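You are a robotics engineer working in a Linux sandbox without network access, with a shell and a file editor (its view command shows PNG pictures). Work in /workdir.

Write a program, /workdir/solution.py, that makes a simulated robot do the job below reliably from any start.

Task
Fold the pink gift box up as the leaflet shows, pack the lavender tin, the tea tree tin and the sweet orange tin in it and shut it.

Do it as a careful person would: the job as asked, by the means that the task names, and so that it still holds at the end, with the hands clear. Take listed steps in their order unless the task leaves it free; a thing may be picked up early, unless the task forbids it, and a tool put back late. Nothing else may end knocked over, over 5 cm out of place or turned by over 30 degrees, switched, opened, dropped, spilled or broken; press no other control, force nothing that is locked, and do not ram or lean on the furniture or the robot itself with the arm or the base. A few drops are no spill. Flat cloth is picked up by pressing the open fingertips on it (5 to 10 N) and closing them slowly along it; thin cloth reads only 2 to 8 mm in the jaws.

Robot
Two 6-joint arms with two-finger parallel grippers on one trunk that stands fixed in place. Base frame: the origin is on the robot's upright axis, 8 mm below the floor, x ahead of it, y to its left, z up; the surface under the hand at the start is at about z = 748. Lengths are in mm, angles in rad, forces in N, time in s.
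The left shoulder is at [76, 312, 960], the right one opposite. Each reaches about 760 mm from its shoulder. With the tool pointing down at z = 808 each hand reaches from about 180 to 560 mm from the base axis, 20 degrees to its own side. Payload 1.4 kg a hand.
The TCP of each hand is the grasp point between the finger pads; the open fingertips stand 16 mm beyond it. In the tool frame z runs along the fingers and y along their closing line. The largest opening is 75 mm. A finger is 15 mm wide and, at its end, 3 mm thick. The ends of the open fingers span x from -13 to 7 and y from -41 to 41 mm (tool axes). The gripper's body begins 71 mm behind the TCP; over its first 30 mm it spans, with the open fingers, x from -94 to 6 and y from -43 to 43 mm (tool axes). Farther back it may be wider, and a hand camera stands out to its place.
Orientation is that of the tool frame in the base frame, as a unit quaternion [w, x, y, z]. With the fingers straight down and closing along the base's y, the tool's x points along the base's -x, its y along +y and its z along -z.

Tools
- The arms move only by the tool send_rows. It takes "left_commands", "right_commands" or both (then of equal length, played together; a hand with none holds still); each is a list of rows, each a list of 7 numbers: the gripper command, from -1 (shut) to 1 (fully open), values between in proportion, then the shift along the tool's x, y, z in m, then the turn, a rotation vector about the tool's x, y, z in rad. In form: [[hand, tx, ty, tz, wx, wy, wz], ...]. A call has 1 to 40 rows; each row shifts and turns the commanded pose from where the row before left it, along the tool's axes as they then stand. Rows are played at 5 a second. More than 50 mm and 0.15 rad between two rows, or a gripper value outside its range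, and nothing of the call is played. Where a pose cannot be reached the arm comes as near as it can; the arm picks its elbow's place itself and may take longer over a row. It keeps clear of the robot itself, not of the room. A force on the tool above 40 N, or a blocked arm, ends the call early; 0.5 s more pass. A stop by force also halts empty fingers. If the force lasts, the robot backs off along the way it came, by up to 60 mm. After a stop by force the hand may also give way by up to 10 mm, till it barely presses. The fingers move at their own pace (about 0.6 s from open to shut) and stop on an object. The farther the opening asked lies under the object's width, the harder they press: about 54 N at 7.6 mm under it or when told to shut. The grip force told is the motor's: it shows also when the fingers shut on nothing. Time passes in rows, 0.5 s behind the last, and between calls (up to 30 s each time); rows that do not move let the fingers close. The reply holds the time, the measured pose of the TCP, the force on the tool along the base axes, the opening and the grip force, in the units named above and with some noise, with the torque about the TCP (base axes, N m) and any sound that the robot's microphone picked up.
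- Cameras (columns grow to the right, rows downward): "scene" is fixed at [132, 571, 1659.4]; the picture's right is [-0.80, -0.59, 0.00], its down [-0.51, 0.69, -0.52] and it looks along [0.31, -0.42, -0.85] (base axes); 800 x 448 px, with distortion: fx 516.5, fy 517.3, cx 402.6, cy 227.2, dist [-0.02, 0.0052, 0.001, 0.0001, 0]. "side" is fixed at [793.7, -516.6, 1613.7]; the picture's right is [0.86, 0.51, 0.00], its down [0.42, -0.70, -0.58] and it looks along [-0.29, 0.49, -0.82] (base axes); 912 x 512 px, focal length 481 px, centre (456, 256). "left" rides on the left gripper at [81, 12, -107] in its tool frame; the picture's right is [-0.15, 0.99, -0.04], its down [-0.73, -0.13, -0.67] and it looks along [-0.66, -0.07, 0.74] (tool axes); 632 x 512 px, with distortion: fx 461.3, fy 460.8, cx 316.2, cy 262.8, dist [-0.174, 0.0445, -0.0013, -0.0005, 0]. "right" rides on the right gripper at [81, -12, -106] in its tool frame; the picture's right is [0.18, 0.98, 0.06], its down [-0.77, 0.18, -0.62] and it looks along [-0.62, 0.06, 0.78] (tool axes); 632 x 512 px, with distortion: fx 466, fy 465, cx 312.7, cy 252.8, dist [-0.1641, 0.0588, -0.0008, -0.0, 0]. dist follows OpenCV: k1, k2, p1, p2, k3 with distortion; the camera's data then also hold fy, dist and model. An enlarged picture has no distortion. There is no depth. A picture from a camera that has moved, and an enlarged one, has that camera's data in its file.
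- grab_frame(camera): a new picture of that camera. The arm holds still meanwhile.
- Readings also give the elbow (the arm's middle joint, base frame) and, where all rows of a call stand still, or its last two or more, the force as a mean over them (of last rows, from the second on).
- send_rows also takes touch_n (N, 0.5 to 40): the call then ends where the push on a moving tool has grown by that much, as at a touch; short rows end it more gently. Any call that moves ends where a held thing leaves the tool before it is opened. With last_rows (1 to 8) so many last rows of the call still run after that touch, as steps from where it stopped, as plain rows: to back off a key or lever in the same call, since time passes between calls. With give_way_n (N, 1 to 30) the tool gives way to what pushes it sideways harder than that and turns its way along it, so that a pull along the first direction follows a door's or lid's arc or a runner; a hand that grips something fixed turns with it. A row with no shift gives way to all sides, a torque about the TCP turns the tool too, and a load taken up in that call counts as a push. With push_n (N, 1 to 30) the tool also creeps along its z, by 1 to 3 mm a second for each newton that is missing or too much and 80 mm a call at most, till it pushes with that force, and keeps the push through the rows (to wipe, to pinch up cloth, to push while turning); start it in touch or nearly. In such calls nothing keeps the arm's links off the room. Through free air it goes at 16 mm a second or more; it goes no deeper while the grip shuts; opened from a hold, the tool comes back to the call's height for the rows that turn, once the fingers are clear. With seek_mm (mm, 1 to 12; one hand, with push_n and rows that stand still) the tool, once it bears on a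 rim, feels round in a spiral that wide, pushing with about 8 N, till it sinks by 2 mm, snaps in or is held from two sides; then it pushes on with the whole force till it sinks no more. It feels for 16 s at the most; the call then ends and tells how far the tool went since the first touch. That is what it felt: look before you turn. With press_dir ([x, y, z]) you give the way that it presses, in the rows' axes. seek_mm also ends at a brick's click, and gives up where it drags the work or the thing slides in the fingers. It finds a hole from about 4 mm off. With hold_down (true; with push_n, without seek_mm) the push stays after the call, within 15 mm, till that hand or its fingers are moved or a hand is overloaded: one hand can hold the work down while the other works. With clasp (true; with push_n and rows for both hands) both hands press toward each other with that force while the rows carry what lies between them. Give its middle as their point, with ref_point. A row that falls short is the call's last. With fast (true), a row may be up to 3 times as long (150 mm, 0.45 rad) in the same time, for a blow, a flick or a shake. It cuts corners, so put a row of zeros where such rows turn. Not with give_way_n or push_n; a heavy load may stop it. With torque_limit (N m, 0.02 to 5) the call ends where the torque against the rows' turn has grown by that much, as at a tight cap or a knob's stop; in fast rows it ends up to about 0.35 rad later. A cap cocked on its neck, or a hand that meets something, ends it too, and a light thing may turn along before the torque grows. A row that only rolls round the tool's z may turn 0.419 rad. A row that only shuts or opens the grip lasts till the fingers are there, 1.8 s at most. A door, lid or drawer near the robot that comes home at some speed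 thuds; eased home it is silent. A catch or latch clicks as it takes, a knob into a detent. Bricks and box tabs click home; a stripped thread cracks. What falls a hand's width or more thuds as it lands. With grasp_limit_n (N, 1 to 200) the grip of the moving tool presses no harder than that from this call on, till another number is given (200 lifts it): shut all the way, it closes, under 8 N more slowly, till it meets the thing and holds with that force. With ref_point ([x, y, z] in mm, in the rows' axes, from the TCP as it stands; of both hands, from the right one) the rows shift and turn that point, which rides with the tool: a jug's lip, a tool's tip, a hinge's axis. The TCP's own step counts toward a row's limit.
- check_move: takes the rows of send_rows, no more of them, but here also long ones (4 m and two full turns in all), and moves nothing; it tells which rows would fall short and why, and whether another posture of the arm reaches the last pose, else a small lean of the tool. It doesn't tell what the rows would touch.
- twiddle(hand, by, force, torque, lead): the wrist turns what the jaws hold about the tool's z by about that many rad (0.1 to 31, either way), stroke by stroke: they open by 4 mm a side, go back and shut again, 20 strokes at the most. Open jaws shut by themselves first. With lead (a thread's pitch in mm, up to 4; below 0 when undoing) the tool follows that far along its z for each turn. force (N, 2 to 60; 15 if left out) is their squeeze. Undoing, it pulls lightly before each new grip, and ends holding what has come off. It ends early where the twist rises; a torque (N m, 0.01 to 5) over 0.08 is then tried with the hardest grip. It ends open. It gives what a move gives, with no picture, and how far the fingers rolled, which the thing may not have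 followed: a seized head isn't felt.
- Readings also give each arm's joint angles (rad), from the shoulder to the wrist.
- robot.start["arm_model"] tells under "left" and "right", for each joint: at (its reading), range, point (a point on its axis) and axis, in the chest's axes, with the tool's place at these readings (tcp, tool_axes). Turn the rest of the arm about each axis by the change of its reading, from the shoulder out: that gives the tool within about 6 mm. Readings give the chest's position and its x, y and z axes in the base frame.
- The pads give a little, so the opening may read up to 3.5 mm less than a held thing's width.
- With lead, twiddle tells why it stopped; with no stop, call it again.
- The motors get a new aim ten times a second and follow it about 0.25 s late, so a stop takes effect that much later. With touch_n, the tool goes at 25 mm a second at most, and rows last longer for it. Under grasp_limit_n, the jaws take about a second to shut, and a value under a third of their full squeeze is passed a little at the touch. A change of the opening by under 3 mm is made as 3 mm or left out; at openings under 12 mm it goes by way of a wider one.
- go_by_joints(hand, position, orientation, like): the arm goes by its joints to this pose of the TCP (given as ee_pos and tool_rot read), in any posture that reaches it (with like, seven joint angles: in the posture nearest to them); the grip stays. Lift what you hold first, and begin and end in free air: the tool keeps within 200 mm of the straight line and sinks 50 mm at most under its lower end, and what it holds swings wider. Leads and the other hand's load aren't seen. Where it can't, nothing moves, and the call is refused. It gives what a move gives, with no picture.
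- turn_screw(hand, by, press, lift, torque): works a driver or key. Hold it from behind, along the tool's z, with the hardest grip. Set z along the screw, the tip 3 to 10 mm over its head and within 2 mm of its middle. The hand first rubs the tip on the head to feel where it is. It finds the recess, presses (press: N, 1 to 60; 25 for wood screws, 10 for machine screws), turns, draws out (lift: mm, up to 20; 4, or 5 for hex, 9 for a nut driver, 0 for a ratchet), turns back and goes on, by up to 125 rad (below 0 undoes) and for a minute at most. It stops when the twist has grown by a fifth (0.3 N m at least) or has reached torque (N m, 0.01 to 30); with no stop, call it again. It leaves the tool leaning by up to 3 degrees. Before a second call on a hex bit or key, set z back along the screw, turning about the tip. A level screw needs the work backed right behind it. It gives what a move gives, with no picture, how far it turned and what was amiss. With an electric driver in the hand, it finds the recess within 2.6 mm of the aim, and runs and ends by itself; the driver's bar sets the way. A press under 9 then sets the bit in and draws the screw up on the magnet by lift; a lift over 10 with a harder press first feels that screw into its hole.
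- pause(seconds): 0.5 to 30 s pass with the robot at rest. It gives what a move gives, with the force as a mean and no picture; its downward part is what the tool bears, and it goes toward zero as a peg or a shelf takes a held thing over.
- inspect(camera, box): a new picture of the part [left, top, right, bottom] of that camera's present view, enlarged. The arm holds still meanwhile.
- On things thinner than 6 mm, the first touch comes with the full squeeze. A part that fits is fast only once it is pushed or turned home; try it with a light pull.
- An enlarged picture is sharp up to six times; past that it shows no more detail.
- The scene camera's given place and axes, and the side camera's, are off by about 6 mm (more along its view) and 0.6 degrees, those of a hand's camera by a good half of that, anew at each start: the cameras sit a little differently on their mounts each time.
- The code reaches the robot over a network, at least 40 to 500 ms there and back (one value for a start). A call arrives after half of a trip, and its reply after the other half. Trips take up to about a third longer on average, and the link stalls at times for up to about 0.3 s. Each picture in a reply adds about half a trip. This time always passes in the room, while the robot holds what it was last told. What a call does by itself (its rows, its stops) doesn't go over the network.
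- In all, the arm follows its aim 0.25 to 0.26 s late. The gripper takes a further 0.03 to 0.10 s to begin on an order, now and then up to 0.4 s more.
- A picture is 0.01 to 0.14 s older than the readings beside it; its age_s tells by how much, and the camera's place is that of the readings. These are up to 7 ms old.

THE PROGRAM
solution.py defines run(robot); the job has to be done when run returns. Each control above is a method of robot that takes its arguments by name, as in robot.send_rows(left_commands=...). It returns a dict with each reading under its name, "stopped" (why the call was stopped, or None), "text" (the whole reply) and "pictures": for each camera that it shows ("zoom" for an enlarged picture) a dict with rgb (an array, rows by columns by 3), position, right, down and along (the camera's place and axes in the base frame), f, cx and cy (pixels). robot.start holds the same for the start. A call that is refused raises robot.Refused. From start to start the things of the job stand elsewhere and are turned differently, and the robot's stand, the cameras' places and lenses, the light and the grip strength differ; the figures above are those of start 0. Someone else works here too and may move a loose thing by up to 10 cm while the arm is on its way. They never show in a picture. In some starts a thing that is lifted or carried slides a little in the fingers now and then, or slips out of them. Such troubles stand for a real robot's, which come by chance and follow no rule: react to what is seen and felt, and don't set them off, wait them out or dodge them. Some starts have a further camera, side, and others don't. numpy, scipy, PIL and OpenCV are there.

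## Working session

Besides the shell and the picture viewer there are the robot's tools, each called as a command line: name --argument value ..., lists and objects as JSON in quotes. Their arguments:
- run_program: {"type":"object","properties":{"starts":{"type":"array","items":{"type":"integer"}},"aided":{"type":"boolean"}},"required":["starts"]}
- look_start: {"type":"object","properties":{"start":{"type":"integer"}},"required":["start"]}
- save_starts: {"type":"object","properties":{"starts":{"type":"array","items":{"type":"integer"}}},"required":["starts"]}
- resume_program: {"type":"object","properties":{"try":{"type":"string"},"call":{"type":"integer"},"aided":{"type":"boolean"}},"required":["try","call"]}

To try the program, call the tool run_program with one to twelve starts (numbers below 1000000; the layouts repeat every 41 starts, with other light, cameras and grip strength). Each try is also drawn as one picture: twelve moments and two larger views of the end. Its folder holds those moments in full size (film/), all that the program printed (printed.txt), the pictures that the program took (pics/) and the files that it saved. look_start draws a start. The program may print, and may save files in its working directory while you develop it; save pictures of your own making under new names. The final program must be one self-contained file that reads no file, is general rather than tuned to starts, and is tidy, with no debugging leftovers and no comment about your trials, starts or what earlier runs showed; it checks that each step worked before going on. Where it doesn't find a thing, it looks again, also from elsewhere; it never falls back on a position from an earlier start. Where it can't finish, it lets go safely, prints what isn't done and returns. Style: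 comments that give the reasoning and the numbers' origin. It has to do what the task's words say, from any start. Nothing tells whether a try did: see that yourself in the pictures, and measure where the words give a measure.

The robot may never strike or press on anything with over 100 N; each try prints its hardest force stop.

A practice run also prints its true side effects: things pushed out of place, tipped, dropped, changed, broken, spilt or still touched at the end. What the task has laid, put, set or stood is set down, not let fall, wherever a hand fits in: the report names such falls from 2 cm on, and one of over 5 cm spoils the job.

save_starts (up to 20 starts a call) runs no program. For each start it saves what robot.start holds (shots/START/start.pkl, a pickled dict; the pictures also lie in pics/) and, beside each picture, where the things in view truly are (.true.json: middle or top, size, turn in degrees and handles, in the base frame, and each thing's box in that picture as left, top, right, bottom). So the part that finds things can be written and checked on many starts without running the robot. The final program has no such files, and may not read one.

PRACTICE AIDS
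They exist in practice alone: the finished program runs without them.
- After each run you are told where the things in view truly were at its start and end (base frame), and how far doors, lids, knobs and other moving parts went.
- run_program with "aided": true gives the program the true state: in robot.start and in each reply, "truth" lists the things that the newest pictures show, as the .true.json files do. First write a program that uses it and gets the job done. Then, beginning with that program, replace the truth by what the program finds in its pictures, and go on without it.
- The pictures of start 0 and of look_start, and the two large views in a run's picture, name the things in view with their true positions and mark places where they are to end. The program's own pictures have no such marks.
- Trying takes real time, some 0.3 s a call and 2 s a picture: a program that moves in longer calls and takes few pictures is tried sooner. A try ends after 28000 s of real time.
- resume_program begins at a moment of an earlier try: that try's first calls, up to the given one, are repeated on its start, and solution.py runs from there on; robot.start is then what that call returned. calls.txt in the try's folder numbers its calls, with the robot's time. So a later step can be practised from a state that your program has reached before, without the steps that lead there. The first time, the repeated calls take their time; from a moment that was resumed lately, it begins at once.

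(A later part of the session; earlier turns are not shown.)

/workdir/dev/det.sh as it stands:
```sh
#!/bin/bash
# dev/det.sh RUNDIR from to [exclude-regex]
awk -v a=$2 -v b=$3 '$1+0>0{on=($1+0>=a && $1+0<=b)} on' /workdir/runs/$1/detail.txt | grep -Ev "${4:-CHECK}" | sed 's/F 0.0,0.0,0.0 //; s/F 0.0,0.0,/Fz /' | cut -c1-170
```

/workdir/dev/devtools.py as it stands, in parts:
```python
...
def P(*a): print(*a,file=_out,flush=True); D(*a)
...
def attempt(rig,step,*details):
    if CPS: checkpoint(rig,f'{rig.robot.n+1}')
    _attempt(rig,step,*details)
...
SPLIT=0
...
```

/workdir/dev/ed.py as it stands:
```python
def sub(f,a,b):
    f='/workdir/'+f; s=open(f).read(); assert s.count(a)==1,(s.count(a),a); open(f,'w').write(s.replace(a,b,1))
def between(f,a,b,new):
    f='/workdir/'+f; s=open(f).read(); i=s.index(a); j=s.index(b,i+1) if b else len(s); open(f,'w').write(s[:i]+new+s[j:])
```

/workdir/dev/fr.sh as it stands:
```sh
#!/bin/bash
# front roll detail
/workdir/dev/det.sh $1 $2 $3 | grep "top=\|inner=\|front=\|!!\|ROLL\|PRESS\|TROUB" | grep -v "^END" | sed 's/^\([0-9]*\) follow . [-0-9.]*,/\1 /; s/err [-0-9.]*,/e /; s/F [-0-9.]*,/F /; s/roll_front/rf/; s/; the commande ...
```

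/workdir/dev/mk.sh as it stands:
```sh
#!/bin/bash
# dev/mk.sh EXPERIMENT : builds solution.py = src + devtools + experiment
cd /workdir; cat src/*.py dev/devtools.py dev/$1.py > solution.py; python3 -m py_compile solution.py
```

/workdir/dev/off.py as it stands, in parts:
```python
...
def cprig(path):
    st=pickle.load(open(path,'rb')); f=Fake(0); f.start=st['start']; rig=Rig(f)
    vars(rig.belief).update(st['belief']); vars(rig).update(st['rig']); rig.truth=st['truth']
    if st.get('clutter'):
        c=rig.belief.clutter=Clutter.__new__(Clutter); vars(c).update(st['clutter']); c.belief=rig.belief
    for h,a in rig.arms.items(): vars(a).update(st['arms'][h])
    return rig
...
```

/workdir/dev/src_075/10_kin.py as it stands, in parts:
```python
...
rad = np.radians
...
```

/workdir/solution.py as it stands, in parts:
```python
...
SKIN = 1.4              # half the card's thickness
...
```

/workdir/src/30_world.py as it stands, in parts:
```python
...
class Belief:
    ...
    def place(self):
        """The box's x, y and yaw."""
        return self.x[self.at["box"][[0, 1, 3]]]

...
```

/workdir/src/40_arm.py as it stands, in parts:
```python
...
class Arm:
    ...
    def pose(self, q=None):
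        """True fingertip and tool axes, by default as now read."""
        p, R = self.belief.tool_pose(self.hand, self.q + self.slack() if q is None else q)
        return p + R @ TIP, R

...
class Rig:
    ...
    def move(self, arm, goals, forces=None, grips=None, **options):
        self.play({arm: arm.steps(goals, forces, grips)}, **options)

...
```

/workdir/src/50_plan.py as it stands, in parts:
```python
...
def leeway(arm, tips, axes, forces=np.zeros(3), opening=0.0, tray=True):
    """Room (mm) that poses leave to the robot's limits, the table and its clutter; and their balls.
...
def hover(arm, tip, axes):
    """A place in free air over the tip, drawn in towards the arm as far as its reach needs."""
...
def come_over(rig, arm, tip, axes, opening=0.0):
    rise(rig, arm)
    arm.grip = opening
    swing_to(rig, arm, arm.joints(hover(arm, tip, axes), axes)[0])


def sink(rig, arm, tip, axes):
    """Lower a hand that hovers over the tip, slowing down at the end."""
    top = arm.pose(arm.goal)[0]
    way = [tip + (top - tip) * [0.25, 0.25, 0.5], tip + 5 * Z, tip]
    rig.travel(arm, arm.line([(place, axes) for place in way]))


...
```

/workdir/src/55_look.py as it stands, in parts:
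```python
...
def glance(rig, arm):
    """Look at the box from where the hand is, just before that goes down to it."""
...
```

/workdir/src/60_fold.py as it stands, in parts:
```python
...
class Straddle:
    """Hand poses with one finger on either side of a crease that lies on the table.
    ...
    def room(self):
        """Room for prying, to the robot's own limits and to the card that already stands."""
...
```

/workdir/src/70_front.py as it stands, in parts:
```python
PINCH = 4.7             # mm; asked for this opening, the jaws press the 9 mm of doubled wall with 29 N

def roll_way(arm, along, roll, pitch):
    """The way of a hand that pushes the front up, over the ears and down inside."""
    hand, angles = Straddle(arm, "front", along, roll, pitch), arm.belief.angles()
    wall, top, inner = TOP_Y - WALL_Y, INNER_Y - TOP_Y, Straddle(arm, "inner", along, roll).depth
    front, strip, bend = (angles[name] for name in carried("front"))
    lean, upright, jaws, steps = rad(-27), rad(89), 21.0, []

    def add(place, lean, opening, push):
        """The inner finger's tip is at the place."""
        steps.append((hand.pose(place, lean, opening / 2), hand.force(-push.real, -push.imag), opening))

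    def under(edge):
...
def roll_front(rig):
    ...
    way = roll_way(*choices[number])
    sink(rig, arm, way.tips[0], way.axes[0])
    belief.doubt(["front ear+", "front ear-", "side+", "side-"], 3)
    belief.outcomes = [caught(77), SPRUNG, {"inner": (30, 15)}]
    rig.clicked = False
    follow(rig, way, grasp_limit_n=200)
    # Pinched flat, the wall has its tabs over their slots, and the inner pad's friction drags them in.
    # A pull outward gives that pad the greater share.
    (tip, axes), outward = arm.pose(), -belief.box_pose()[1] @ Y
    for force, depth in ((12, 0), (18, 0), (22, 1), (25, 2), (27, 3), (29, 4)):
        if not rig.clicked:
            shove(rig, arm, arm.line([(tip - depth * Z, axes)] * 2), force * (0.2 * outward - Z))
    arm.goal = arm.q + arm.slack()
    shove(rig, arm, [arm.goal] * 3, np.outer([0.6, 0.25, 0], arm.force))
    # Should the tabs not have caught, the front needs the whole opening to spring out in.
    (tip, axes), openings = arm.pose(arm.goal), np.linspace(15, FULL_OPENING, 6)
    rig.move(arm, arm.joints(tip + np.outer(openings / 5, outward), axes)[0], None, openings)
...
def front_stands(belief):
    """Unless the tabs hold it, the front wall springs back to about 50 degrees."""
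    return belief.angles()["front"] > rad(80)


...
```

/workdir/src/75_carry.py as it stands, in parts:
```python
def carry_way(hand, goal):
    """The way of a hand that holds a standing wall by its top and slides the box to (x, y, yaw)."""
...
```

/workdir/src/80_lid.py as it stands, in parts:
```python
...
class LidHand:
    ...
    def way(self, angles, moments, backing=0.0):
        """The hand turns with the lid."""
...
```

```bash
cd /workdir
python3 - <<'EOF'
import sys; sys.path.insert(0,'/workdir/dev')
from ed import *
f='src/70_front.py'
between(f,"PINCH = ","\n\n\ndef roll_way","PINCH = 3.0             # mm; asked for this opening, the jaws press the 9 mm of doubled wall with 45 N")
sub(f,"""    (tip, axes), outward = arm.pose()""","""    rig.move(arm, [arm.goal] * 2, None, PINCH + max((arm.opening - PINCH) * (1 - 20 / max(arm.squeeze, 20)), 3.1))
    (tip, axes), outward = arm.pose()""")
EOF
dev/mk.sh e31; cat src/75_carry.py; sed -n '/^def recognise/,$p' src/35_edges.py
```

```text
def carry_way(hand, goal):
    """The way of a hand that holds a standing wall by its top and slides the box to (x, y, yaw)."""
    belief = hand.arm.belief
    angle, origin = belief.angles()[hand.name], belief.box_pose()[0]
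    middle = (INNER_Y - TOP_Y) / 2 if hand.name == "front" else 0.0
    tip, axes = hand.pose(30 * np.exp(1j * angle) - middle, angle - np.pi / 2)
    shift, turn = np.r_[goal[:2] - origin[:2], 0], wrap(goal[2] - belief.x[belief.at["box"][3]])
    shares = np.linspace(0, 1, 5 + int((np.linalg.norm(shift) + 200 * abs(turn)) / 8))
    poses = [(origin + share * shift + about(2, share * turn) @ (tip - origin), about(2, share * turn) @ axes)
             for share in shares ** 2 * (3 - 2 * shares)]
    return Way(hand.arm, poses, np.zeros(3), 12 * (1 + axes[2, 2]), 30.0)


def handles(belief):
    """The walls that stand well enough to move the box by."""
    return (["front"] * int(front_stands(belief))
            + [name for name in ("side+", "side-") if belief.angles()[name] > rad(55)])


def carry(rig, goal):
    belief = rig.belief
    hands = [Straddle(*choice) for choice in itertools.product(
        rig.arms.values(), handles(belief), (-20, 20), (1, -1), rad([-30, -15, 0, 15, 30]))]

    def score(hand):
        way, held = carry_way(hand, goal), carried("front") if hand.name == "front" else [hand.name]
        card = belief.card([name for name in NAMES if name not in held])
        return (worth(min(way.room()[0].min(), 2 * hand_gap(card, way.tips[0], way.axes[0], way.opening)))
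                - way.price + 2 * len(held))

    scores = [score(hand) for hand in hands]
    yield max(scores)
    hand = hands[np.argmax(scores)]
    arm, way = hand.arm, carry_way(hand, goal)
    park(rig, rig.other(arm))
    come_over(rig, arm, way.tips[0], way.axes[0], way.opening)
    glance(rig, arm)
    way = carry_way(hand, goal)
    sink(rig, arm, way.tips[0], way.axes[0])
    shut(rig, arm, 18)
    belief.doubt([hand.name], 2)
    rig.move(arm, arm.joints(way.tips + 2 * Z, way.axes)[0])
    belief.put(goal)
    belief.nudged(6.0)
    rig.move(arm, [arm.goal], None, way.opening)
    rise(rig, arm)


def drag(rig, goal):
    """Slide the flat blank, without turning it, by a fingertip on its centre of mass."""
    belief = rig.belief
    shift = np.r_[(goal - belief.place())[:2], 0]
    spots = belief.on_panel("floor", [0, 45, SKIN]) + np.linspace(0, 1, 20)[:, None] * shift
    ways = [Way(arm, [(spot + standing(axes), axes) for spot in spots], 2 * unit(shift) - 6 * Z, 12 * (1 + axes[2, 2]))
            for arm in rig.arms.values() for axes in ORIENTATIONS[::5]]
    scores = [worth(way.room()[0].min()) - way.price for way in ways]
    yield max(scores)
    way = ways[np.argmax(scores)]
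    park(rig, rig.other(way.arm))
    hold(rig, way.arm, [0, 45, SKIN], way.axes[0], 6)
    rig.move(way.arm, way.arm.joints(way.tips, way.axes)[0], way.forces)
    belief.put(goal)
    belief.nudged(20.0)
    let_go(rig, way.arm)


# ---------------------------------------------------------------------------
# Where to work on the box. Each step is a generator: it plans, yields a score for the room
# that its plan has, and acts only when it is run on.
# ---------------------------------------------------------------------------

HOME = np.array([385, -135, rad(178)])      # here both arms reach most of the blank
GOOD = 14.0                                 # a score beyond this is not worth moving the box for


def apart(places, place):
    """A distance between places (x, y, yaw) of the box."""
    step = places - place
    return np.linalg.norm([step[..., 0], 0.5 * step[..., 1], 200 * wrap(step[..., 2])], axis=0)


def open_places(belief):
    """Places that the box can be slid to in a straight line, where it lies well on the table."""
    here, clutter, (origin, turn) = belief.place(), belief.clutter, belief.box_pose()
    yaws = here[2] + (wrap(HOME[2] + rad(np.arange(-32, 33, 4)) - here[2]) if handles(belief) else np.zeros(1))
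    places = np.array(list(itertools.product(range(335, 490, 10), range(-345, 130, 15), yaws)))

    def moved(points, places):
        return points @ about(2, -places[:, 2]) + np.c_[places[:, :2], np.full(len(places), origin[2])][:, None]

    def support(places):
        feet = grid((-90, 90), (-WALL_Y, WALL_Y if "back" in belief.folded() else 170))
        return (moved(feet, places) @ clutter.inward).min(1) - clutter.edge

    def gap(places):
        return clutter.gap(moved((belief.card()[::3] - origin) @ turn, places)).min(1)

    places = places[support(places) > min(5, support(here[None])[0])]
    for share, least in ((1, 12), (0.7, 3), (0.4, 3)):
        places = places[gap(here + share * (places - here)) >= min(least, gap(here[None])[0] + 12 * share - 7)]
    return places


def best_place(rig, step):
    """Climb from the open place nearest home to one where the step has room; None: stay."""
    belief = rig.belief
    here, places, tried = belief.place(), open_places(belief), []

    def merit(place):
        belief.put(place)
        score = next(step())
        belief.put(here)
        return min(score, GOOD) - apart(place, HOME) / 20

    staying = merit(here) + (2.5 if handles(belief) else GOOD + apart(here, HOME) / 20)
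    for _ in range(25):
        best, centre = max(tried, key=lambda entry: entry[0], default=(staying, HOME))
        places = places[GOOD - apart(places, HOME) / 20 > max(best, staying) + 0.5]
        if not len(places):
            break
        place = places[np.argmin(apart(places, centre) + 0.2 * apart(places, HOME))]
        tried.append((merit(place), place))
        places = places[apart(places, place) > np.clip(0.3 * (GOOD - tried[-1][0]), 14, 30)]
    best, centre = max(tried, key=lambda entry: entry[0], default=(staying, None))
    return centre if best > staying else None


def perform(plan):
    if next(plan) < -60:
        raise Failed("the hands have no room for that")
    next(plan, None)


def make_room(rig, step):
    """Move the box to where the step goes best, in stages if no one hand reaches all the way."""
    belief, goal = rig.belief, best_place(rig, step)
    move = carry if handles(belief) else drag
    for _ in range(3):
        here = belief.place()
        if goal is None or apart(here, goal) < 12:
            return
        stages = [here + share * (goal - here) * [1, 1, move is carry] for share in (1, 0.7, 0.4)]
        perform(move(rig, max(stages, key=lambda stage: min(next(move(rig, stage)), 3))))
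        observe(rig)
def recognise(views):
    """Fit each outcome that the last step may have had and keep the best, if that shows well enough."""
    belief, fits = views[0].belief, []
    before = belief.snapshot()
    for outcome in belief.outcomes or [{}]:
        for name, (angle, spread) in outcome.items():
            belief.expect(name, rad(angle), spread)
        if fit_folds(views) > FOUND:
            fits.append((evidence(views, belief.x), belief.snapshot()))
        belief.restore(before)
    if fits:
        D("evidence", [round(fit[0]) for fit in fits])  # DEV
        belief.restore(max(fits, key=lambda fit: fit[0])[1])
        belief.outcomes = []
    return bool(fits)
```

resume_program --try "078_start2" --call 550 --aided true

```text
start 2: the program ran to its end; ended at 998 s after 173 calls; force stops 0; side effects: none; picture: runs/086_start2/film.png
truly, at the start (base frame, mm): pink gift box middle [484.0, -207.0, 747.0], turned 144.0 degrees; lavender tin middle [386.0, 86.0, 759.0], turned 57.0 degrees; pink gift box inside top [483.0, -208.0, 748.0], turned 144.0 degrees; tea tree tin middle [460.0, 128.0, 759.0], turned -132.0 degrees; sweet orange tin middle [509.0, 187.0, 759.0], turned -95.0 degrees; pink gift box right back ear middle [337.0, -204.0, 747.0], turned to 0.0 degrees (shut 90.0, open 0.0); pink gift box right side middle [387.0, -135.0, 747.0], turned to 0.0 degrees (shut 90.0, open 0.0); pink gift box right lid wing middle [296.0, -278.0, 747.0], turned to 0.0 degrees (shut 90.0, open 0.0); pink gift box right front ear middle [439.0, -65.0, 747.0], turned to -0.0 degrees (shut 90.0, open 0.0); pink gift box back wall middle [434.0, -276.0, 747.0], turned to -0.0 degrees (shut 90.0, open 0.0); pink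 gift box lid middle [386.0, -341.0, 747.0], turned to -0.0 degrees (shut 90.0, open 0.0); pink gift box front wall middle [535.0, -138.0, 747.0], turned to -0.0 degrees (shut 90.0, open 0.0); pink gift box lid flap middle [341.0, -402.0, 747.0], turned to 0.0 degrees (shut 90.0, open 0.0); pink gift box wall top middle [551.0, -115.0, 747.0], turned to -0.0 degrees (shut 90.0, open 0.0); pink gift box inner wall middle [567.0, -94.0, 747.0], turned to -0.0 degrees (shut 90.0, open 0.0); tin tray middle [441.0, 146.0, 751.0], turned 125.0 degrees
truly, at the end (base frame, mm): pink gift box middle [382.0, -135.0, 747.0], turned 178.0 degrees; lavender tin middle [386.0, 86.0, 759.0], turned 57.0 degrees; pink gift box inside top [382.0, -136.0, 748.0], turned 178.0 degrees; tea tree tin middle [460.0, 128.0, 759.0], turned -132.0 degrees; sweet orange tin middle [509.0, 187.0, 759.0], turned -95.0 degrees; pink gift box left back ear middle [449.0, -198.0, 771.0], turned to 84.8 degrees (shut 90.0, open 0.0); pink gift box right back ear middle [310.0, -191.0, 771.0], turned to 86.9 degrees (shut 90.0, open 0.0); pink gift box lid middle [375.0, -301.0, 747.0], turned to 0.1 degrees (shut 90.0, open 0.0); pink gift box back wall middle [378.0, -220.0, 747.0], turned to -0.0 degrees (shut 90.0, open 0.0); pink gift box lid flap middle [371.0, -377.0, 747.0], turned to 0.0 degrees (shut 90.0, open 0.0); pink gift box left lid wing middle [484.0, -308.0, 747.0], turned to 0.1 degrees (shut 90.0, open 0.0); pink gift box right lid wing middle [265.0, -299.0, 747.0], turned to 0.1 degrees (shut 90.0, open 0.0); pink gift box left side middle [478.0, -139.0, 771.0], turned to 90.1 degrees (shut 90.0, open 0.0); pink gift box wall top middle [384.0, -76.0, 795.0], turned to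 90.6 degrees (shut 90.0, open 0.0); pink gift box right side middle [285.0, -130.0, 771.0], turned to 90.0 degrees (shut 90.0, open 0.0); pink gift box inner wall middle [384.0, -80.0, 771.0], turned to 88.5 degrees (shut 90.0, open 0.0)
truly, parts that move: pink gift box right back ear turns from 90 (shut) to 0 (open) degrees: 0 at the start, 0 to 87 on the way, 86.9 at the end; pink gift box right side turns from 90 (shut) to 0 (open) degrees: 0 at the start, 0 to 90.1 on the way, 90 at the end; pink gift box right lid wing turns from 90 (shut) to 0 (open) degrees: 0 at the start, 0 to 0.1 on the way, 0.1 at the end; pink gift box right front ear turns from 90 (shut) to 0 (open) degrees: -0 at the start, -0 to 120.3 on the way, 89.6 at the end; pink gift box back wall turns from 90 (shut) to 0 (open) degrees: -0 at the start, -0.7 to -0 on the way, -0 at the end; pink gift box lid turns from 90 (shut) to 0 (open) degrees: -0 at the start, -0.2 to 0.2 on the way, 0.1 at the end; pink gift box front wall turns from 90 (shut) to 0 (open) degrees: -0 at the start, -0.1 to 91.7 on the way, 89.4 at the end; pink gift box lid flap turns from 90 (shut) to 0 (open) degrees: 0 at the start, 0 to 0 on the way, 0 at the end
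```

```bash
cd /workdir && dev/det.sh 086_start2 640 700 | grep -v "swing\|glance\|sink" | cut -c1-130
```

```text
640 follow l 28,-50,16 err 2.2,2.1,-2.5 F 0.0,2.7,-5.0 |11| open 22.4 15.7 top=96
642 follow l 27,-48,9.4 err 0.9,0.7,0.8 F 0.0,2.0,-3.0 |8| open 27.5 1.9 top=97 inner=59
644 follow l 27,-48,9.3 err 1.1,0.5,3.8 F 0.0,2.0,-3.0 |5| open 27.9 2.1 
646 follow l 29,-51,9.4 err 2.8,4.5,3.9 F 0.0,2.0,0.0 |2| open 15.0 14.1 front=90 top=72 inner=99
648 follow l 29,-55,9.5 err 2.8,3.8,4.0 F 0.0,2.0,0.0 |3| open 8.8 24.8 top=69 inner=111
650 roll_front l 29,-55,9.5 err 2.8,3.8,4.0 F 0.0,2.0,0.0 |4| open 8.8 24.6 
652 roll_front l 25,-57,13 err -3.8,-2.7,3.3 F 0.0,-2.4,-12 |11| open 8.8 23.8 top=70 inner=110
654 roll_front l 24,-57,14 err -4.3,-2.3,4.9 F 0.0,-3.6,-18 |17| open 8.8 24.6 box=[401, -238, 747],163,t0
656 roll_front l 25,-58,14 err -3.7,-3.5,5.1 F 0.0,-4.4,-22 |23| open 8.8 24.5 top=71
658 roll_front l 26,-58,10 err -3.0,-3.8,3.0 F 0.0,-5.0,-25 |25| open 8.8 24.4 top=72 inner=108
660 roll_front l 26,-58,9.4 err -2.9,-3.7,2.9 F -0.0,-5.4,-27 |25| open 8.8 25.0 top=75 inner=106
662 roll_front l 25,-58,9.9 err -3.2,-3.2,4.4 F 0.0,-5.8,-29 |27| open 8.8 25.0 top=77 inner=104
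664 roll_front l 27,-56,8.9 err 1.5,1.4,-0.9 |6| open 8.8 24.9 top=78 inner=102
666 roll_front l 27,-72,6.5 err 2.0,1.1,-3.4 |9| inner=101
672 let_go r -3.1,22,2.0 err 1.6,-1.1,-0.1 |3| box=[402, -238, 747],162,t0
evidence [318, 269, 273]
  678 939s obs[4] at 405,-239,162 e(4,-1,-5,0) front=89 top=77^97 inner=103/101^111 s+=90 s-=90 fe+=90^120 fe-=90^103
679 CARRY 385,-135,178 score 25
686 shut r 21,-57,27 err 0.9,1.8,-3.0 |3| open 12.2 0.2 box=[401, -239, 747],163,t0
688 shut r 21,-57,27 err 0.9,1.7,-2.9 |0| open 8.8 30.9 box=[401, -240, 748],163,t1 top=79 inner=102 back=-1
690 carry r 86,-144,31 err 0.6,-0.7,-0.6 |0| open 8.8 31.4 box=[382, -134, 751],178,t0
692 carry r 20,-59,31 err 0.2,-0.9,-0.7 |2| open 29.9 0.0 box=[382, -134, 747],178,t0 inner=100 back=0
evidence [313]
  698 966s obs[4] at 385,-134,178 e(3,0,-5,0)
698 PRESS_FRONT score 22
```

```bash
cd /workdir
cat > dev/e32.py <<'EOF'
RESUME='/workdir/runs/086_start2/cp_679.pkl'; KEEP=False
def experiment(rig):
    arm=rig.left
    hands=[Straddle(arm,'front',a,r,p) for a in (20,55) for r in (1,-1) for p in rad([-15,0,15])]
    ways=[carry_way(h,rig.belief.place()) for h in hands]; way=max(ways,key=lambda w:w.room()[0].min())
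    come_over(rig,arm,way.tips[0],way.axes[0],30); glance(rig,arm); sink(rig,arm,way.tips[0],way.axes[0])
    for seq in ([3,3,6.1,7.5],[6.5,6.5,3],[5],[13,6.5],[13,(0,20),(0,25),(0,35)],[13,0,6.5,6.5],[(0,20),(0,20)],[(0,14)],[(0,25)],[[24,19,14,3,3],3,7],[[24,19,14,6,6],6],[13,0,(6.5,20)],[11,7,4],[0,10,6.5]):
        out=[]
        for a in seq:
            lim=200
            if isinstance(a,tuple): a,lim=a
            t=rig.robot.t; n=len(a) if isinstance(a,list) else 1
            rig.move(arm,[arm.goal]*n,None,a,grasp_limit_n=lim); out.append(f'{a}{"/%d"%lim if lim<200 else ""}: {arm.opening} {arm.squeeze:.0f}N')
        P(' | '.join(out)); rig.move(arm,[arm.goal],None,29,grasp_limit_n=200)
EOF
cat runs/086_start2/cps.txt; dev/mk.sh e32
```

```text
551 551
679 679
```

resume_program --try "086_start2" --call 679 --aided true

```text
start 2: the program ran to its end; ended at 947 s after 3 calls; force stops 0; side effects: none; picture: runs/087_start2/film.png
truly, at the start (base frame, mm): pink gift box middle [484.0, -207.0, 747.0], turned 144.0 degrees; lavender tin middle [386.0, 86.0, 759.0], turned 57.0 degrees; pink gift box inside top [483.0, -208.0, 748.0], turned 144.0 degrees; tea tree tin middle [460.0, 128.0, 759.0], turned -132.0 degrees; sweet orange tin middle [509.0, 187.0, 759.0], turned -95.0 degrees; pink gift box right back ear middle [337.0, -204.0, 747.0], turned to 0.0 degrees (shut 90.0, open 0.0); pink gift box right side middle [387.0, -135.0, 747.0], turned to 0.0 degrees (shut 90.0, open 0.0); pink gift box right lid wing middle [296.0, -278.0, 747.0], turned to 0.0 degrees (shut 90.0, open 0.0); pink gift box right front ear middle [439.0, -65.0, 747.0], turned to -0.0 degrees (shut 90.0, open 0.0); pink gift box back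 wall middle [434.0, -276.0, 747.0], turned to -0.0 degrees (shut 90.0, open 0.0); pink gift box lid middle [386.0, -341.0, 747.0], turned to -0.0 degrees (shut 90.0, open 0.0); pink gift box front wall middle [535.0, -138.0, 747.0], turned to -0.0 degrees (shut 90.0, open 0.0); pink gift box lid flap middle [341.0, -402.0, 747.0], turned to 0.0 degrees (shut 90.0, open 0.0); pink gift box wall top middle [551.0, -115.0, 747.0], turned to -0.0 degrees (shut 90.0, open 0.0); pink gift box inner wall middle [567.0, -94.0, 747.0], turned to -0.0 degrees (shut 90.0, open 0.0); tin tray middle [441.0, 146.0, 751.0], turned 125.0 degrees
truly, at the end (base frame, mm): pink gift box middle [402.0, -238.0, 747.0], turned 162.0 degrees; lavender tin middle [386.0, 86.0, 759.0], turned 57.0 degrees; pink gift box inside top [401.0, -240.0, 748.0], turned 162.0 degrees; tea tree tin middle [460.0, 128.0, 759.0], turned -132.0 degrees; sweet orange tin middle [509.0, 187.0, 759.0], turned -95.0 degrees; pink gift box right front ear middle [355.0, -162.0, 771.0], turned to 89.6 degrees (shut 90.0, open 0.0); pink gift box wall top middle [419.0, -182.0, 796.0], turned to 77.9 degrees (shut 90.0, open 0.0); pink gift box front wall middle [420.0, -179.0, 771.0], turned to 89.5 degrees (shut 90.0, open 0.0); pink gift box inner wall middle [418.0, -186.0, 773.0], turned to 101.1 degrees (shut 90.0, open 0.0); pink gift box right side middle [309.0, -209.0, 771.0], turned to 90.1 degrees (shut 90.0, open 0.0); pink gift box left front ear middle [483.0, -202.0, 771.0], turned to 89.6 degrees (shut 90.0, open 0.0); pink gift box right back ear middle [317.0, -274.0, 771.0], turned to 86.9 degrees (shut 90.0, open 0.0); pink gift box left back ear middle [450.0, -317.0, 771.0], turned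 to 84.9 degrees (shut 90.0, open 0.0); pink gift box left side middle [494.0, -267.0, 771.0], turned to 90.1 degrees (shut 90.0, open 0.0); pink gift box back wall middle [376.0, -320.0, 747.0], turned to -0.0 degrees (shut 90.0, open 0.0); pink gift box lid middle [352.0, -397.0, 747.0], turned to 0.1 degrees (shut 90.0, open 0.0)
truly, parts that move: pink gift box right back ear turns from 90 (shut) to 0 (open) degrees: 0 at the start, 0 to 87 on the way, 86.9 at the end; pink gift box right side turns from 90 (shut) to 0 (open) degrees: 0 at the start, 0 to 90.1 on the way, 90.1 at the end; pink gift box right lid wing turns from 90 (shut) to 0 (open) degrees: 0 at the start, 0 to 0.1 on the way, 0.1 at the end; pink gift box right front ear turns from 90 (shut) to 0 (open) degrees: -0 at the start, -0 to 120.3 on the way, 89.6 at the end; pink gift box back wall turns from 90 (shut) to 0 (open) degrees: -0 at the start, -0.3 to -0 on the way, -0 at the end; pink gift box lid turns from 90 (shut) to 0 (open) degrees: -0 at the start, -0 to 0.2 on the way, 0.1 at the end; pink gift box front wall turns from 90 (shut) to 0 (open) degrees: -0 at the start, -0.1 to 91.7 on the way, 89.5 at the end; pink gift box lid flap turns from 90 (shut) to 0 (open) degrees: 0 at the start, 0 to 0 on the way, 0 at the end
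```

```bash
cd /workdir; cut -c1-200 runs/087_start2/log.txt
```

```text
EXC Failed('the left hand cannot reach along its way') ['sink:1184', 'line:912']
END 682 at 404,-238,163 e(3,0,-5,0) front=89 top=77 inner=103/101 s+=90 s-=90 fe+=90 fe-=90 be+=87 be-=85
```

```bash
cd /workdir && sed -n '/^def cprig/,/^def /p' dev/off.py; cat > /tmp/c.py <<'EOF'
import sys; sys.path.insert(0,'/workdir/dev')
from off import *
rig=cprig('/workdir/runs/086_start2/cp_679.pkl')
for arm in rig.arms.values():
  for a in (20,55):
    for r in (1,-1):
        for p in rad([-30,-15,0,15,30]):
            w=carry_way(Straddle(arm,'front',a,r,p),rig.belief.place()); h=hover(arm,w.tips[0],w.axes[0])
            if w.room()[0].min()>-40: print(arm.hand,a,r,round(np.degrees(p)),round(w.room()[0].min()),round(float(leeway(arm,h,w.axes[0])[0])))
EOF
python3 /tmp/c.py
```

```text
def cprig(path):
    st=pickle.load(open(path,'rb')); f=Fake(0); f.start=st['start']; rig=Rig(f)
    vars(rig.belief).update(st['belief']); vars(rig).update(st['rig']); rig.truth=st['truth']
    if st.get('clutter'):
        c=rig.belief.clutter=Clutter.__new__(Clutter); vars(c).update(st['clutter']); c.belief=rig.belief
    for h,a in rig.arms.items(): vars(a).update(st['arms'][h])
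    return rig
def loadviews(run):
left 20 -1 -30 69 58
left 55 -1 -30 48 78
right 20 -1 -30 67 91
right 20 -1 -15 89 126
right 20 -1 0 128 121
right 20 -1 15 101 41
right 20 -1 30 14 28
right 55 1 -30 -23 14
right 55 -1 -30 34 66
right 55 -1 -15 56 103
right 55 -1 0 96 133
right 55 -1 15 101 64
right 55 -1 30 52 28
```

```bash
cd /workdir && sed -i 's/rad(\[-15,0,15\])/rad([-30,-15,0,15])/' dev/e32.py && dev/mk.sh e32
```

```text
(no output)
```

resume_program --try "086_start2" --call 679 --aided true

```text
start 2: the program ran to its end; ended at 1015 s after 105 calls; force stops 0; side effects: none; picture: runs/088_start2/film.png
truly, at the start (base frame, mm): pink gift box middle [484.0, -207.0, 747.0], turned 144.0 degrees; lavender tin middle [386.0, 86.0, 759.0], turned 57.0 degrees; pink gift box inside top [483.0, -208.0, 748.0], turned 144.0 degrees; tea tree tin middle [460.0, 128.0, 759.0], turned -132.0 degrees; sweet orange tin middle [509.0, 187.0, 759.0], turned -95.0 degrees; pink gift box right back ear middle [337.0, -204.0, 747.0], turned to 0.0 degrees (shut 90.0, open 0.0); pink gift box right side middle [387.0, -135.0, 747.0], turned to 0.0 degrees (shut 90.0, open 0.0); pink gift box right lid wing middle [296.0, -278.0, 747.0], turned to 0.0 degrees (shut 90.0, open 0.0); pink gift box right front ear middle [439.0, -65.0, 747.0], turned to -0.0 degrees (shut 90.0, open 0.0); pink gift box back wall middle [434.0, -276.0, 747.0], turned to -0.0 degrees (shut 90.0, open 0.0); pink gift box lid middle [386.0, -341.0, 747.0], turned to -0.0 degrees (shut 90.0, open 0.0); pink gift box front wall middle [535.0, -138.0, 747.0], turned to -0.0 degrees (shut 90.0, open 0.0); pink gift box lid flap middle [341.0, -402.0, 747.0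], turned to 0.0 degrees (shut 90.0, open 0.0); pink gift box wall top middle [551.0, -115.0, 747.0], turned to -0.0 degrees (shut 90.0, open 0.0); pink gift box inner wall middle [567.0, -94.0, 747.0], turned to -0.0 degrees (shut 90.0, open 0.0); tin tray middle [441.0, 146.0, 751.0], turned 125.0 degrees
truly, at the end (base frame, mm): pink gift box middle [402.0, -237.0, 747.0], turned 163.0 degrees; lavender tin middle [386.0, 86.0, 759.0], turned 57.0 degrees; pink gift box inside top [402.0, -239.0, 748.0], turned 163.0 degrees; tea tree tin middle [460.0, 128.0, 759.0], turned -132.0 degrees; sweet orange tin middle [509.0, 187.0, 759.0], turned -95.0 degrees; pink gift box wall top middle [420.0, -181.0, 795.0], turned to 79.3 degrees (shut 90.0, open 0.0); pink gift box inner wall middle [419.0, -185.0, 772.0], turned to 99.7 degrees (shut 90.0, open 0.0); pink gift box front wall middle [421.0, -178.0, 771.0], turned to 89.5 degrees (shut 90.0, open 0.0); pink gift box right front ear middle [356.0, -161.0, 771.0], turned to 89.6 degrees (shut 90.0, open 0.0); pink gift box right side middle [310.0, -208.0, 771.0], turned to 90.0 degrees (shut 90.0, open 0.0); pink gift box right back ear middle [318.0, -273.0, 771.0], turned to 86.7 degrees (shut 90.0, open 0.0); pink gift box left side middle [495.0, -266.0, 771.0], turned to 90.0 degrees (shut 90.0, open 0.0); pink gift box back wall middle [377.0, -319.0, 747.0], turned to -0.2 degrees (shut 90.0, open 0.0); pink gift box left back ear middle [451.0, -316.0, 771.0], turned to 84.7 degrees (shut 90.0, open 0.0); pink gift box lid middle [353.0, -396.0, 747.0], turned to 0.2 degrees (shut 90.0, open 0.0); pink gift box right lid wing middle [248.0, -366.0, 747.0], turned to 0.1 degrees (shut 90.0, open 0.0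)
truly, parts that move: pink gift box right back ear turns from 90 (shut) to 0 (open) degrees: 0 at the start, 0 to 86.9 on the way, 86.7 at the end; pink gift box right side turns from 90 (shut) to 0 (open) degrees: 0 at the start, 0 to 90.1 on the way, 90 at the end; pink gift box right lid wing turns from 90 (shut) to 0 (open) degrees: 0 at the start, 0 to 0.1 on the way, 0.1 at the end; pink gift box right front ear turns from 90 (shut) to 0 (open) degrees: -0 at the start, -0 to 89.6 on the way, 89.6 at the end; pink gift box back wall turns from 90 (shut) to 0 (open) degrees: -0 at the start, -0.7 to -0 on the way, -0.2 at the end; pink gift box lid turns from 90 (shut) to 0 (open) degrees: -0 at the start, -0 to 0.4 on the way, 0.2 at the end; pink gift box front wall turns from 90 (shut) to 0 (open) degrees: -0 at the start, -0 to 89.7 on the way, 89.5 at the end; pink gift box lid flap turns from 90 (shut) to 0 (open) degrees: 0 at the start, 0 to 0 on the way, 0 at the end
```

```bash
cd /workdir && cut -c1-200 runs/088_start2/log.txt
```

```text
3: 8.8 34N | 3: 8.8 34N | 6.1: 8.8 34N | 7.5: 8.8 34N
6.5: 8.8 36N | 6.5: 8.8 36N | 3: 8.8 36N
5: 8.8 34N
13: 12.9 0N | 6.5: 8.8 26N
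13: 12.9 0N | 0/20: 8.8 26N | 0/25: 8.8 26N | 0/35: 8.8 37N
13: 12.9 0N | 0: 8.5 54N | 6.5: 8.8 24N | 6.5: 8.8 24N
0/20: 9.2 16N | 0/20: 9.2 17N
0/14: 9.2 10N
0/25: 8.8 30N
[24, 19, 14, 3, 3]: 8.8 28N | 3: 8.8 28N | 7: 8.8 28N
[24, 19, 14, 6, 6]: 8.8 35N | 6: 8.8 35N
13: 12.9 0N | 0: 8.5 54N | 6.5/20: 8.8 24N
11: 10.9 0N | 7: 8.8 35N | 4: 8.8 39N
0: 8.5 54N | 10: 9.9 3N | 6.5: 8.8 29N
END 784 at 404,-238,162 e(2,-1,-4,0) front=89 top=77/79 inner=103/100 s+=90 s-=90 fe+=90 fe-=90 be+=87 be-=85
```

```bash
cd /workdir
python3 - <<'EOF'
import sys; sys.path.insert(0,'/workdir/dev')
from ed import *
f='src/70_front.py'
between(f,"PINCH = ","def roll_way","")
between(f,"    for height, opening in ((20","        add(SKIN - (opening","    for height, opening in zip([20, 16, 12] + [9] * 10, [25] + [29] * 5 + [24, 19, 14] + [0] * 4):\n")
between(f,"    rig.move(arm, [arm.goal] * 2, None, PINCH","    (tip, axes), outward","    rig.move(arm, [arm.goal] * 2, None, 7.1)      # eases the squeeze to 20 N, which lets the pads slide\n")
EOF
cat > dev/e33.py <<'EOF'
import os
KEEP=False; SPLIT=6
RESUME='/workdir/runs/RUN/cp_CALL.pkl'
def experiment(rig):
    attempt(rig,roll_front)
    if front_stands(rig.belief): attempt(rig,press_front)
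EOF
cat > dev/mk.sh <<'EOF'
#!/bin/bash
# dev/mk.sh EXPERIMENT [RUN CALL]: builds solution.py = src + devtools + experiment
cd /workdir; (cat src/*.py dev/devtools.py; sed "s/RUN/$2/; s/CALL/$3/" dev/$1.py) > solution.py; python3 -m py_compile solution.py
EOF
dev/mk.sh e33 078_start4 605
```

```text
(no output)
```

resume_program --try "078_start4" --call 605 --aided true

```text
start 4: the program ran to its end; ended at 1235 s after 109 calls; force stops 0; side effects: none; picture: runs/089_start4/film.png
truly, at the start (base frame, mm): pink gift box middle [441.0, 113.0, 746.0], turned -155.0 degrees; lavender tin middle [506.0, 437.0, 758.0], turned -20.0 degrees; pink gift box inside top [442.0, 112.0, 747.0], turned -155.0 degrees; tea tree tin middle [351.0, 356.0, 758.0], turned -77.0 degrees; sweet orange tin middle [410.0, 424.0, 758.0], turned -13.0 degrees; pink gift box right side middle [332.0, 61.0, 746.0], turned to 0.0 degrees (shut 90.0, open 0.0); pink gift box right front ear middle [295.0, 140.0, 746.0], turned to -0.0 degrees (shut 90.0, open 0.0); tin tray middle [417.0, 399.0, 750.0], turned -63.0 degrees; pink gift box right back ear middle [369.0, -15.0, 746.0], turned to 0.0 degrees (shut 90.0, open 0.0); pink gift box inner wall middle [381.0, 240.0, 746.0], turned to -0.0 degrees (shut 90.0, open 0.0); pink gift box wall top middle [392.0, 215.0, 746.0], turned to -0.0 degrees (shut 90.0, open 0.0); pink gift box right lid wing middle [415.0, -86.0, 746.0], turned to 0.0 degrees (shut 90.0, open 0.0); pink gift box front wall middle [404.0, 191.0, 746.0], turned to -0.0 degrees (shut 90.0, open 0.0); pink gift box back wall middle [478.0, 36.0, 746.0], turned to -0.0 degrees (shut 90.0, open 0.0); pink gift box left front ear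 middle [512.0, 244.0, 746.0], turned to -0.0 degrees (shut 90.0, open 0.0); pink gift box lid middle [513.0, -37.0, 746.0], turned to -0.0 degrees (shut 90.0, open 0.0)
truly, at the end (base frame, mm): pink gift box middle [386.0, -75.0, 746.0], turned -174.0 degrees; lavender tin middle [506.0, 437.0, 758.0], turned -20.0 degrees; pink gift box inside top [386.0, -77.0, 748.0], turned -174.0 degrees; tea tree tin middle [351.0, 356.0, 758.0], turned -77.0 degrees; sweet orange tin middle [410.0, 424.0, 758.0], turned -13.0 degrees; pink gift box right back ear middle [322.0, -140.0, 770.0], turned to 89.1 degrees (shut 90.0, open 0.0); pink gift box wall top middle [380.0, -17.0, 794.0], turned to 91.5 degrees (shut 90.0, open 0.0); pink gift box left back ear middle [460.0, -127.0, 770.0], turned to 88.0 degrees (shut 90.0, open 0.0); pink gift box right side middle [290.0, -84.0, 770.0], turned to 90.0 degrees (shut 90.0, open 0.0); pink gift box back wall middle [394.0, -160.0, 746.0], turned to 0.0 degrees (shut 90.0, open 0.0); pink gift box inner wall middle [380.0, -21.0, 770.0], turned to 87.7 degrees (shut 90.0, open 0.0); pink gift box front wall middle [380.0, -14.0, 770.0], turned to 89.4 degrees (shut 90.0, open 0.0); pink gift box left side middle [482.0, -66.0, 770.0], turned to 90.0 degrees (shut 90.0, open 0.0); pink gift box lid middle [402.0, -241.0, 746.0], turned to -0.0 degrees (shut 90.0, open 0.0); pink gift box left front ear middle [447.0, -10.0, 770.0], turned to 89.6 degrees (shut 90.0, open 0.0); tin tray middle [417.0, 399.0, 750.0], turned -63.0 degrees
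truly, parts that move: pink gift box right side turns from 90 (shut) to 0 (open) degrees: 0 at the start, 0 to 161.9 on the way, 90 at the end; pink gift box right front ear turns from 90 (shut) to 0 (open) degrees: -0 at the start, -77 to 135.3 on the way, 89.6 at the end; pink gift box right back ear turns from 90 (shut) to 0 (open) degrees: 0 at the start, -77.1 to 157.2 on the way, 89.1 at the end; pink gift box inner wall turns from 90 (shut) to 0 (open) degrees: -0 at the start, -0 to 110.7 on the way, 87.7 at the end; pink gift box wall top turns from 90 (shut) to 0 (open) degrees: -0 at the start, -0.1 to 96.9 on the way, 91.5 at the end; pink gift box right lid wing turns from 90 (shut) to 0 (open) degrees: 0 at the start, 0 to 0 on the way, 0 at the end; pink gift box front wall turns from 90 (shut) to 0 (open) degrees: -0 at the start, -3.2 to 90.6 on the way, 89.4 at the end; pink gift box back wall turns from 90 (shut) to 0 (open) degrees: -0 at the start, -3.6 to 0.6 on the way, 0 at the end
```

```bash
cd /workdir && dev/fr.sh 089_start4 600 800
```

```text
606 ROLL_FRONT score 24
610 swing_to r 1.1,21,112 e -1.0,-1.5 |2| top=6 inner=21 s+=87 s-=87 fe+=87 fe-=87 be+=89 be-=88
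626 -144,28 e 5.1,5.5 F 5.0,0.6 |4| front=4 top=14 inner=35
628 -115,62 e -1.8,-1.8 F 2.8,0.4 |4| front=30 top=16 inner=37
630 -60,81 e 1.3,1.3 F 2.5,-1.0 |4| front=72 top=15 inner=35 fe+=88 fe-=88
632 -42,79 e 1.2,1.3 F 2.3,-1.4 |5| front=86 top=14 inner=34 fe+=89 fe-=89
634 -116,65 e -0.2,-2.1 |4| front=44 top=7 inner=22 fe+=87 fe-=87
638 -84,61 e 1.6,0.6 F 2.5,-0.5 |6| open 20.9 0.0 front=75 fe+=88 fe-=88
640 -60,60 e 4.7,0.0 F 5.0,-6.5 |6| open 20.9 0.0 front=90 top=15 inner=32 fe+=90 fe-=90
642 -53,50 e 8.2,-5.9 F 7.7,-16 |12| open 21.3 1.7 top=47 inner=42 fe-=91
644 -52,49 e 8.9,-6.9 F 8.4,-18 |14| open 21.6 3.4 top=53 s+=88
646 -53,51 e 1.0,0.1 F 2.0,-3.0 |8| open 20.9 0.1 front=91 top=46 inner=32 fe+=91
648 -56,31 e -2.0,-8.6 Fz -12 |9| open 21.3 2.6 front=88 top=94 inner=56 s+=90 s-=90 fe+=90 fe-=90
650 -52,16 e 0.5,-12 F 1.2,-10 |8| open 21.4 4.7 front=89 top=97 inner=62
652 -48,12 e 0.5,-0.1 F 2.0,-3.0 |4| open 29.2 2.0 front=90 top=96 inner=55
   !! 654 stopped in row 6 (left hand): the held thing left the tool
   !! 656 stopped in row 1 (left hand): the held thing left the tool
658 -54,9.5 e 1.6,0.5 F 2.0,0.0 |2| open 14.2 1.0 top=70 inner=108
660 -56,9.4 e 2.4,0.3 F 2.0,0.0 |6| open 8.5 54.1 top=69 inner=111
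664 rf l -23,-56,11 e -0.3,1.2 F -2.4,-12 |12| open 9.0 13.9 top=70 inner=110
666 rf l -24,-56,10 e -0.2,0.9 F -3.6,-18 |15| open 9.1 14.8 top=78 inner=102
   !! 668 heard: click, click
668 rf l -23,-56,10 e -0.2,1.7 F -4.4,-22 |22| open 9.1 15.5 top=81 inner=100
672 rf l -23,-68,8.1 e 3.1,-2.0 |4| top=80 inner=99
  686 1189s obs[4] at 392,-80,185 e(6,-5,-4,0) front=89 top=77/80^97 inner=103/99^111 s+=90 s-=90 fe+=90 fe-=90
687 PRESS_FRONT score 22
700 hold l -51,-56,51 e -0.1,0.4 Fz -14 |15| front=89 top=86 inner=93
702 press_front l -49,-56,50 e -0.2,-0.9 Fz -24 |26| front=90 top=92 inner=88
706 rise l -49,-55,111 e 0.3,-2.4 |2| front=89
  714 1234s obs[8] at 391,-80,185 e(6,-5,-4,0) top=90 inner=90/88
```

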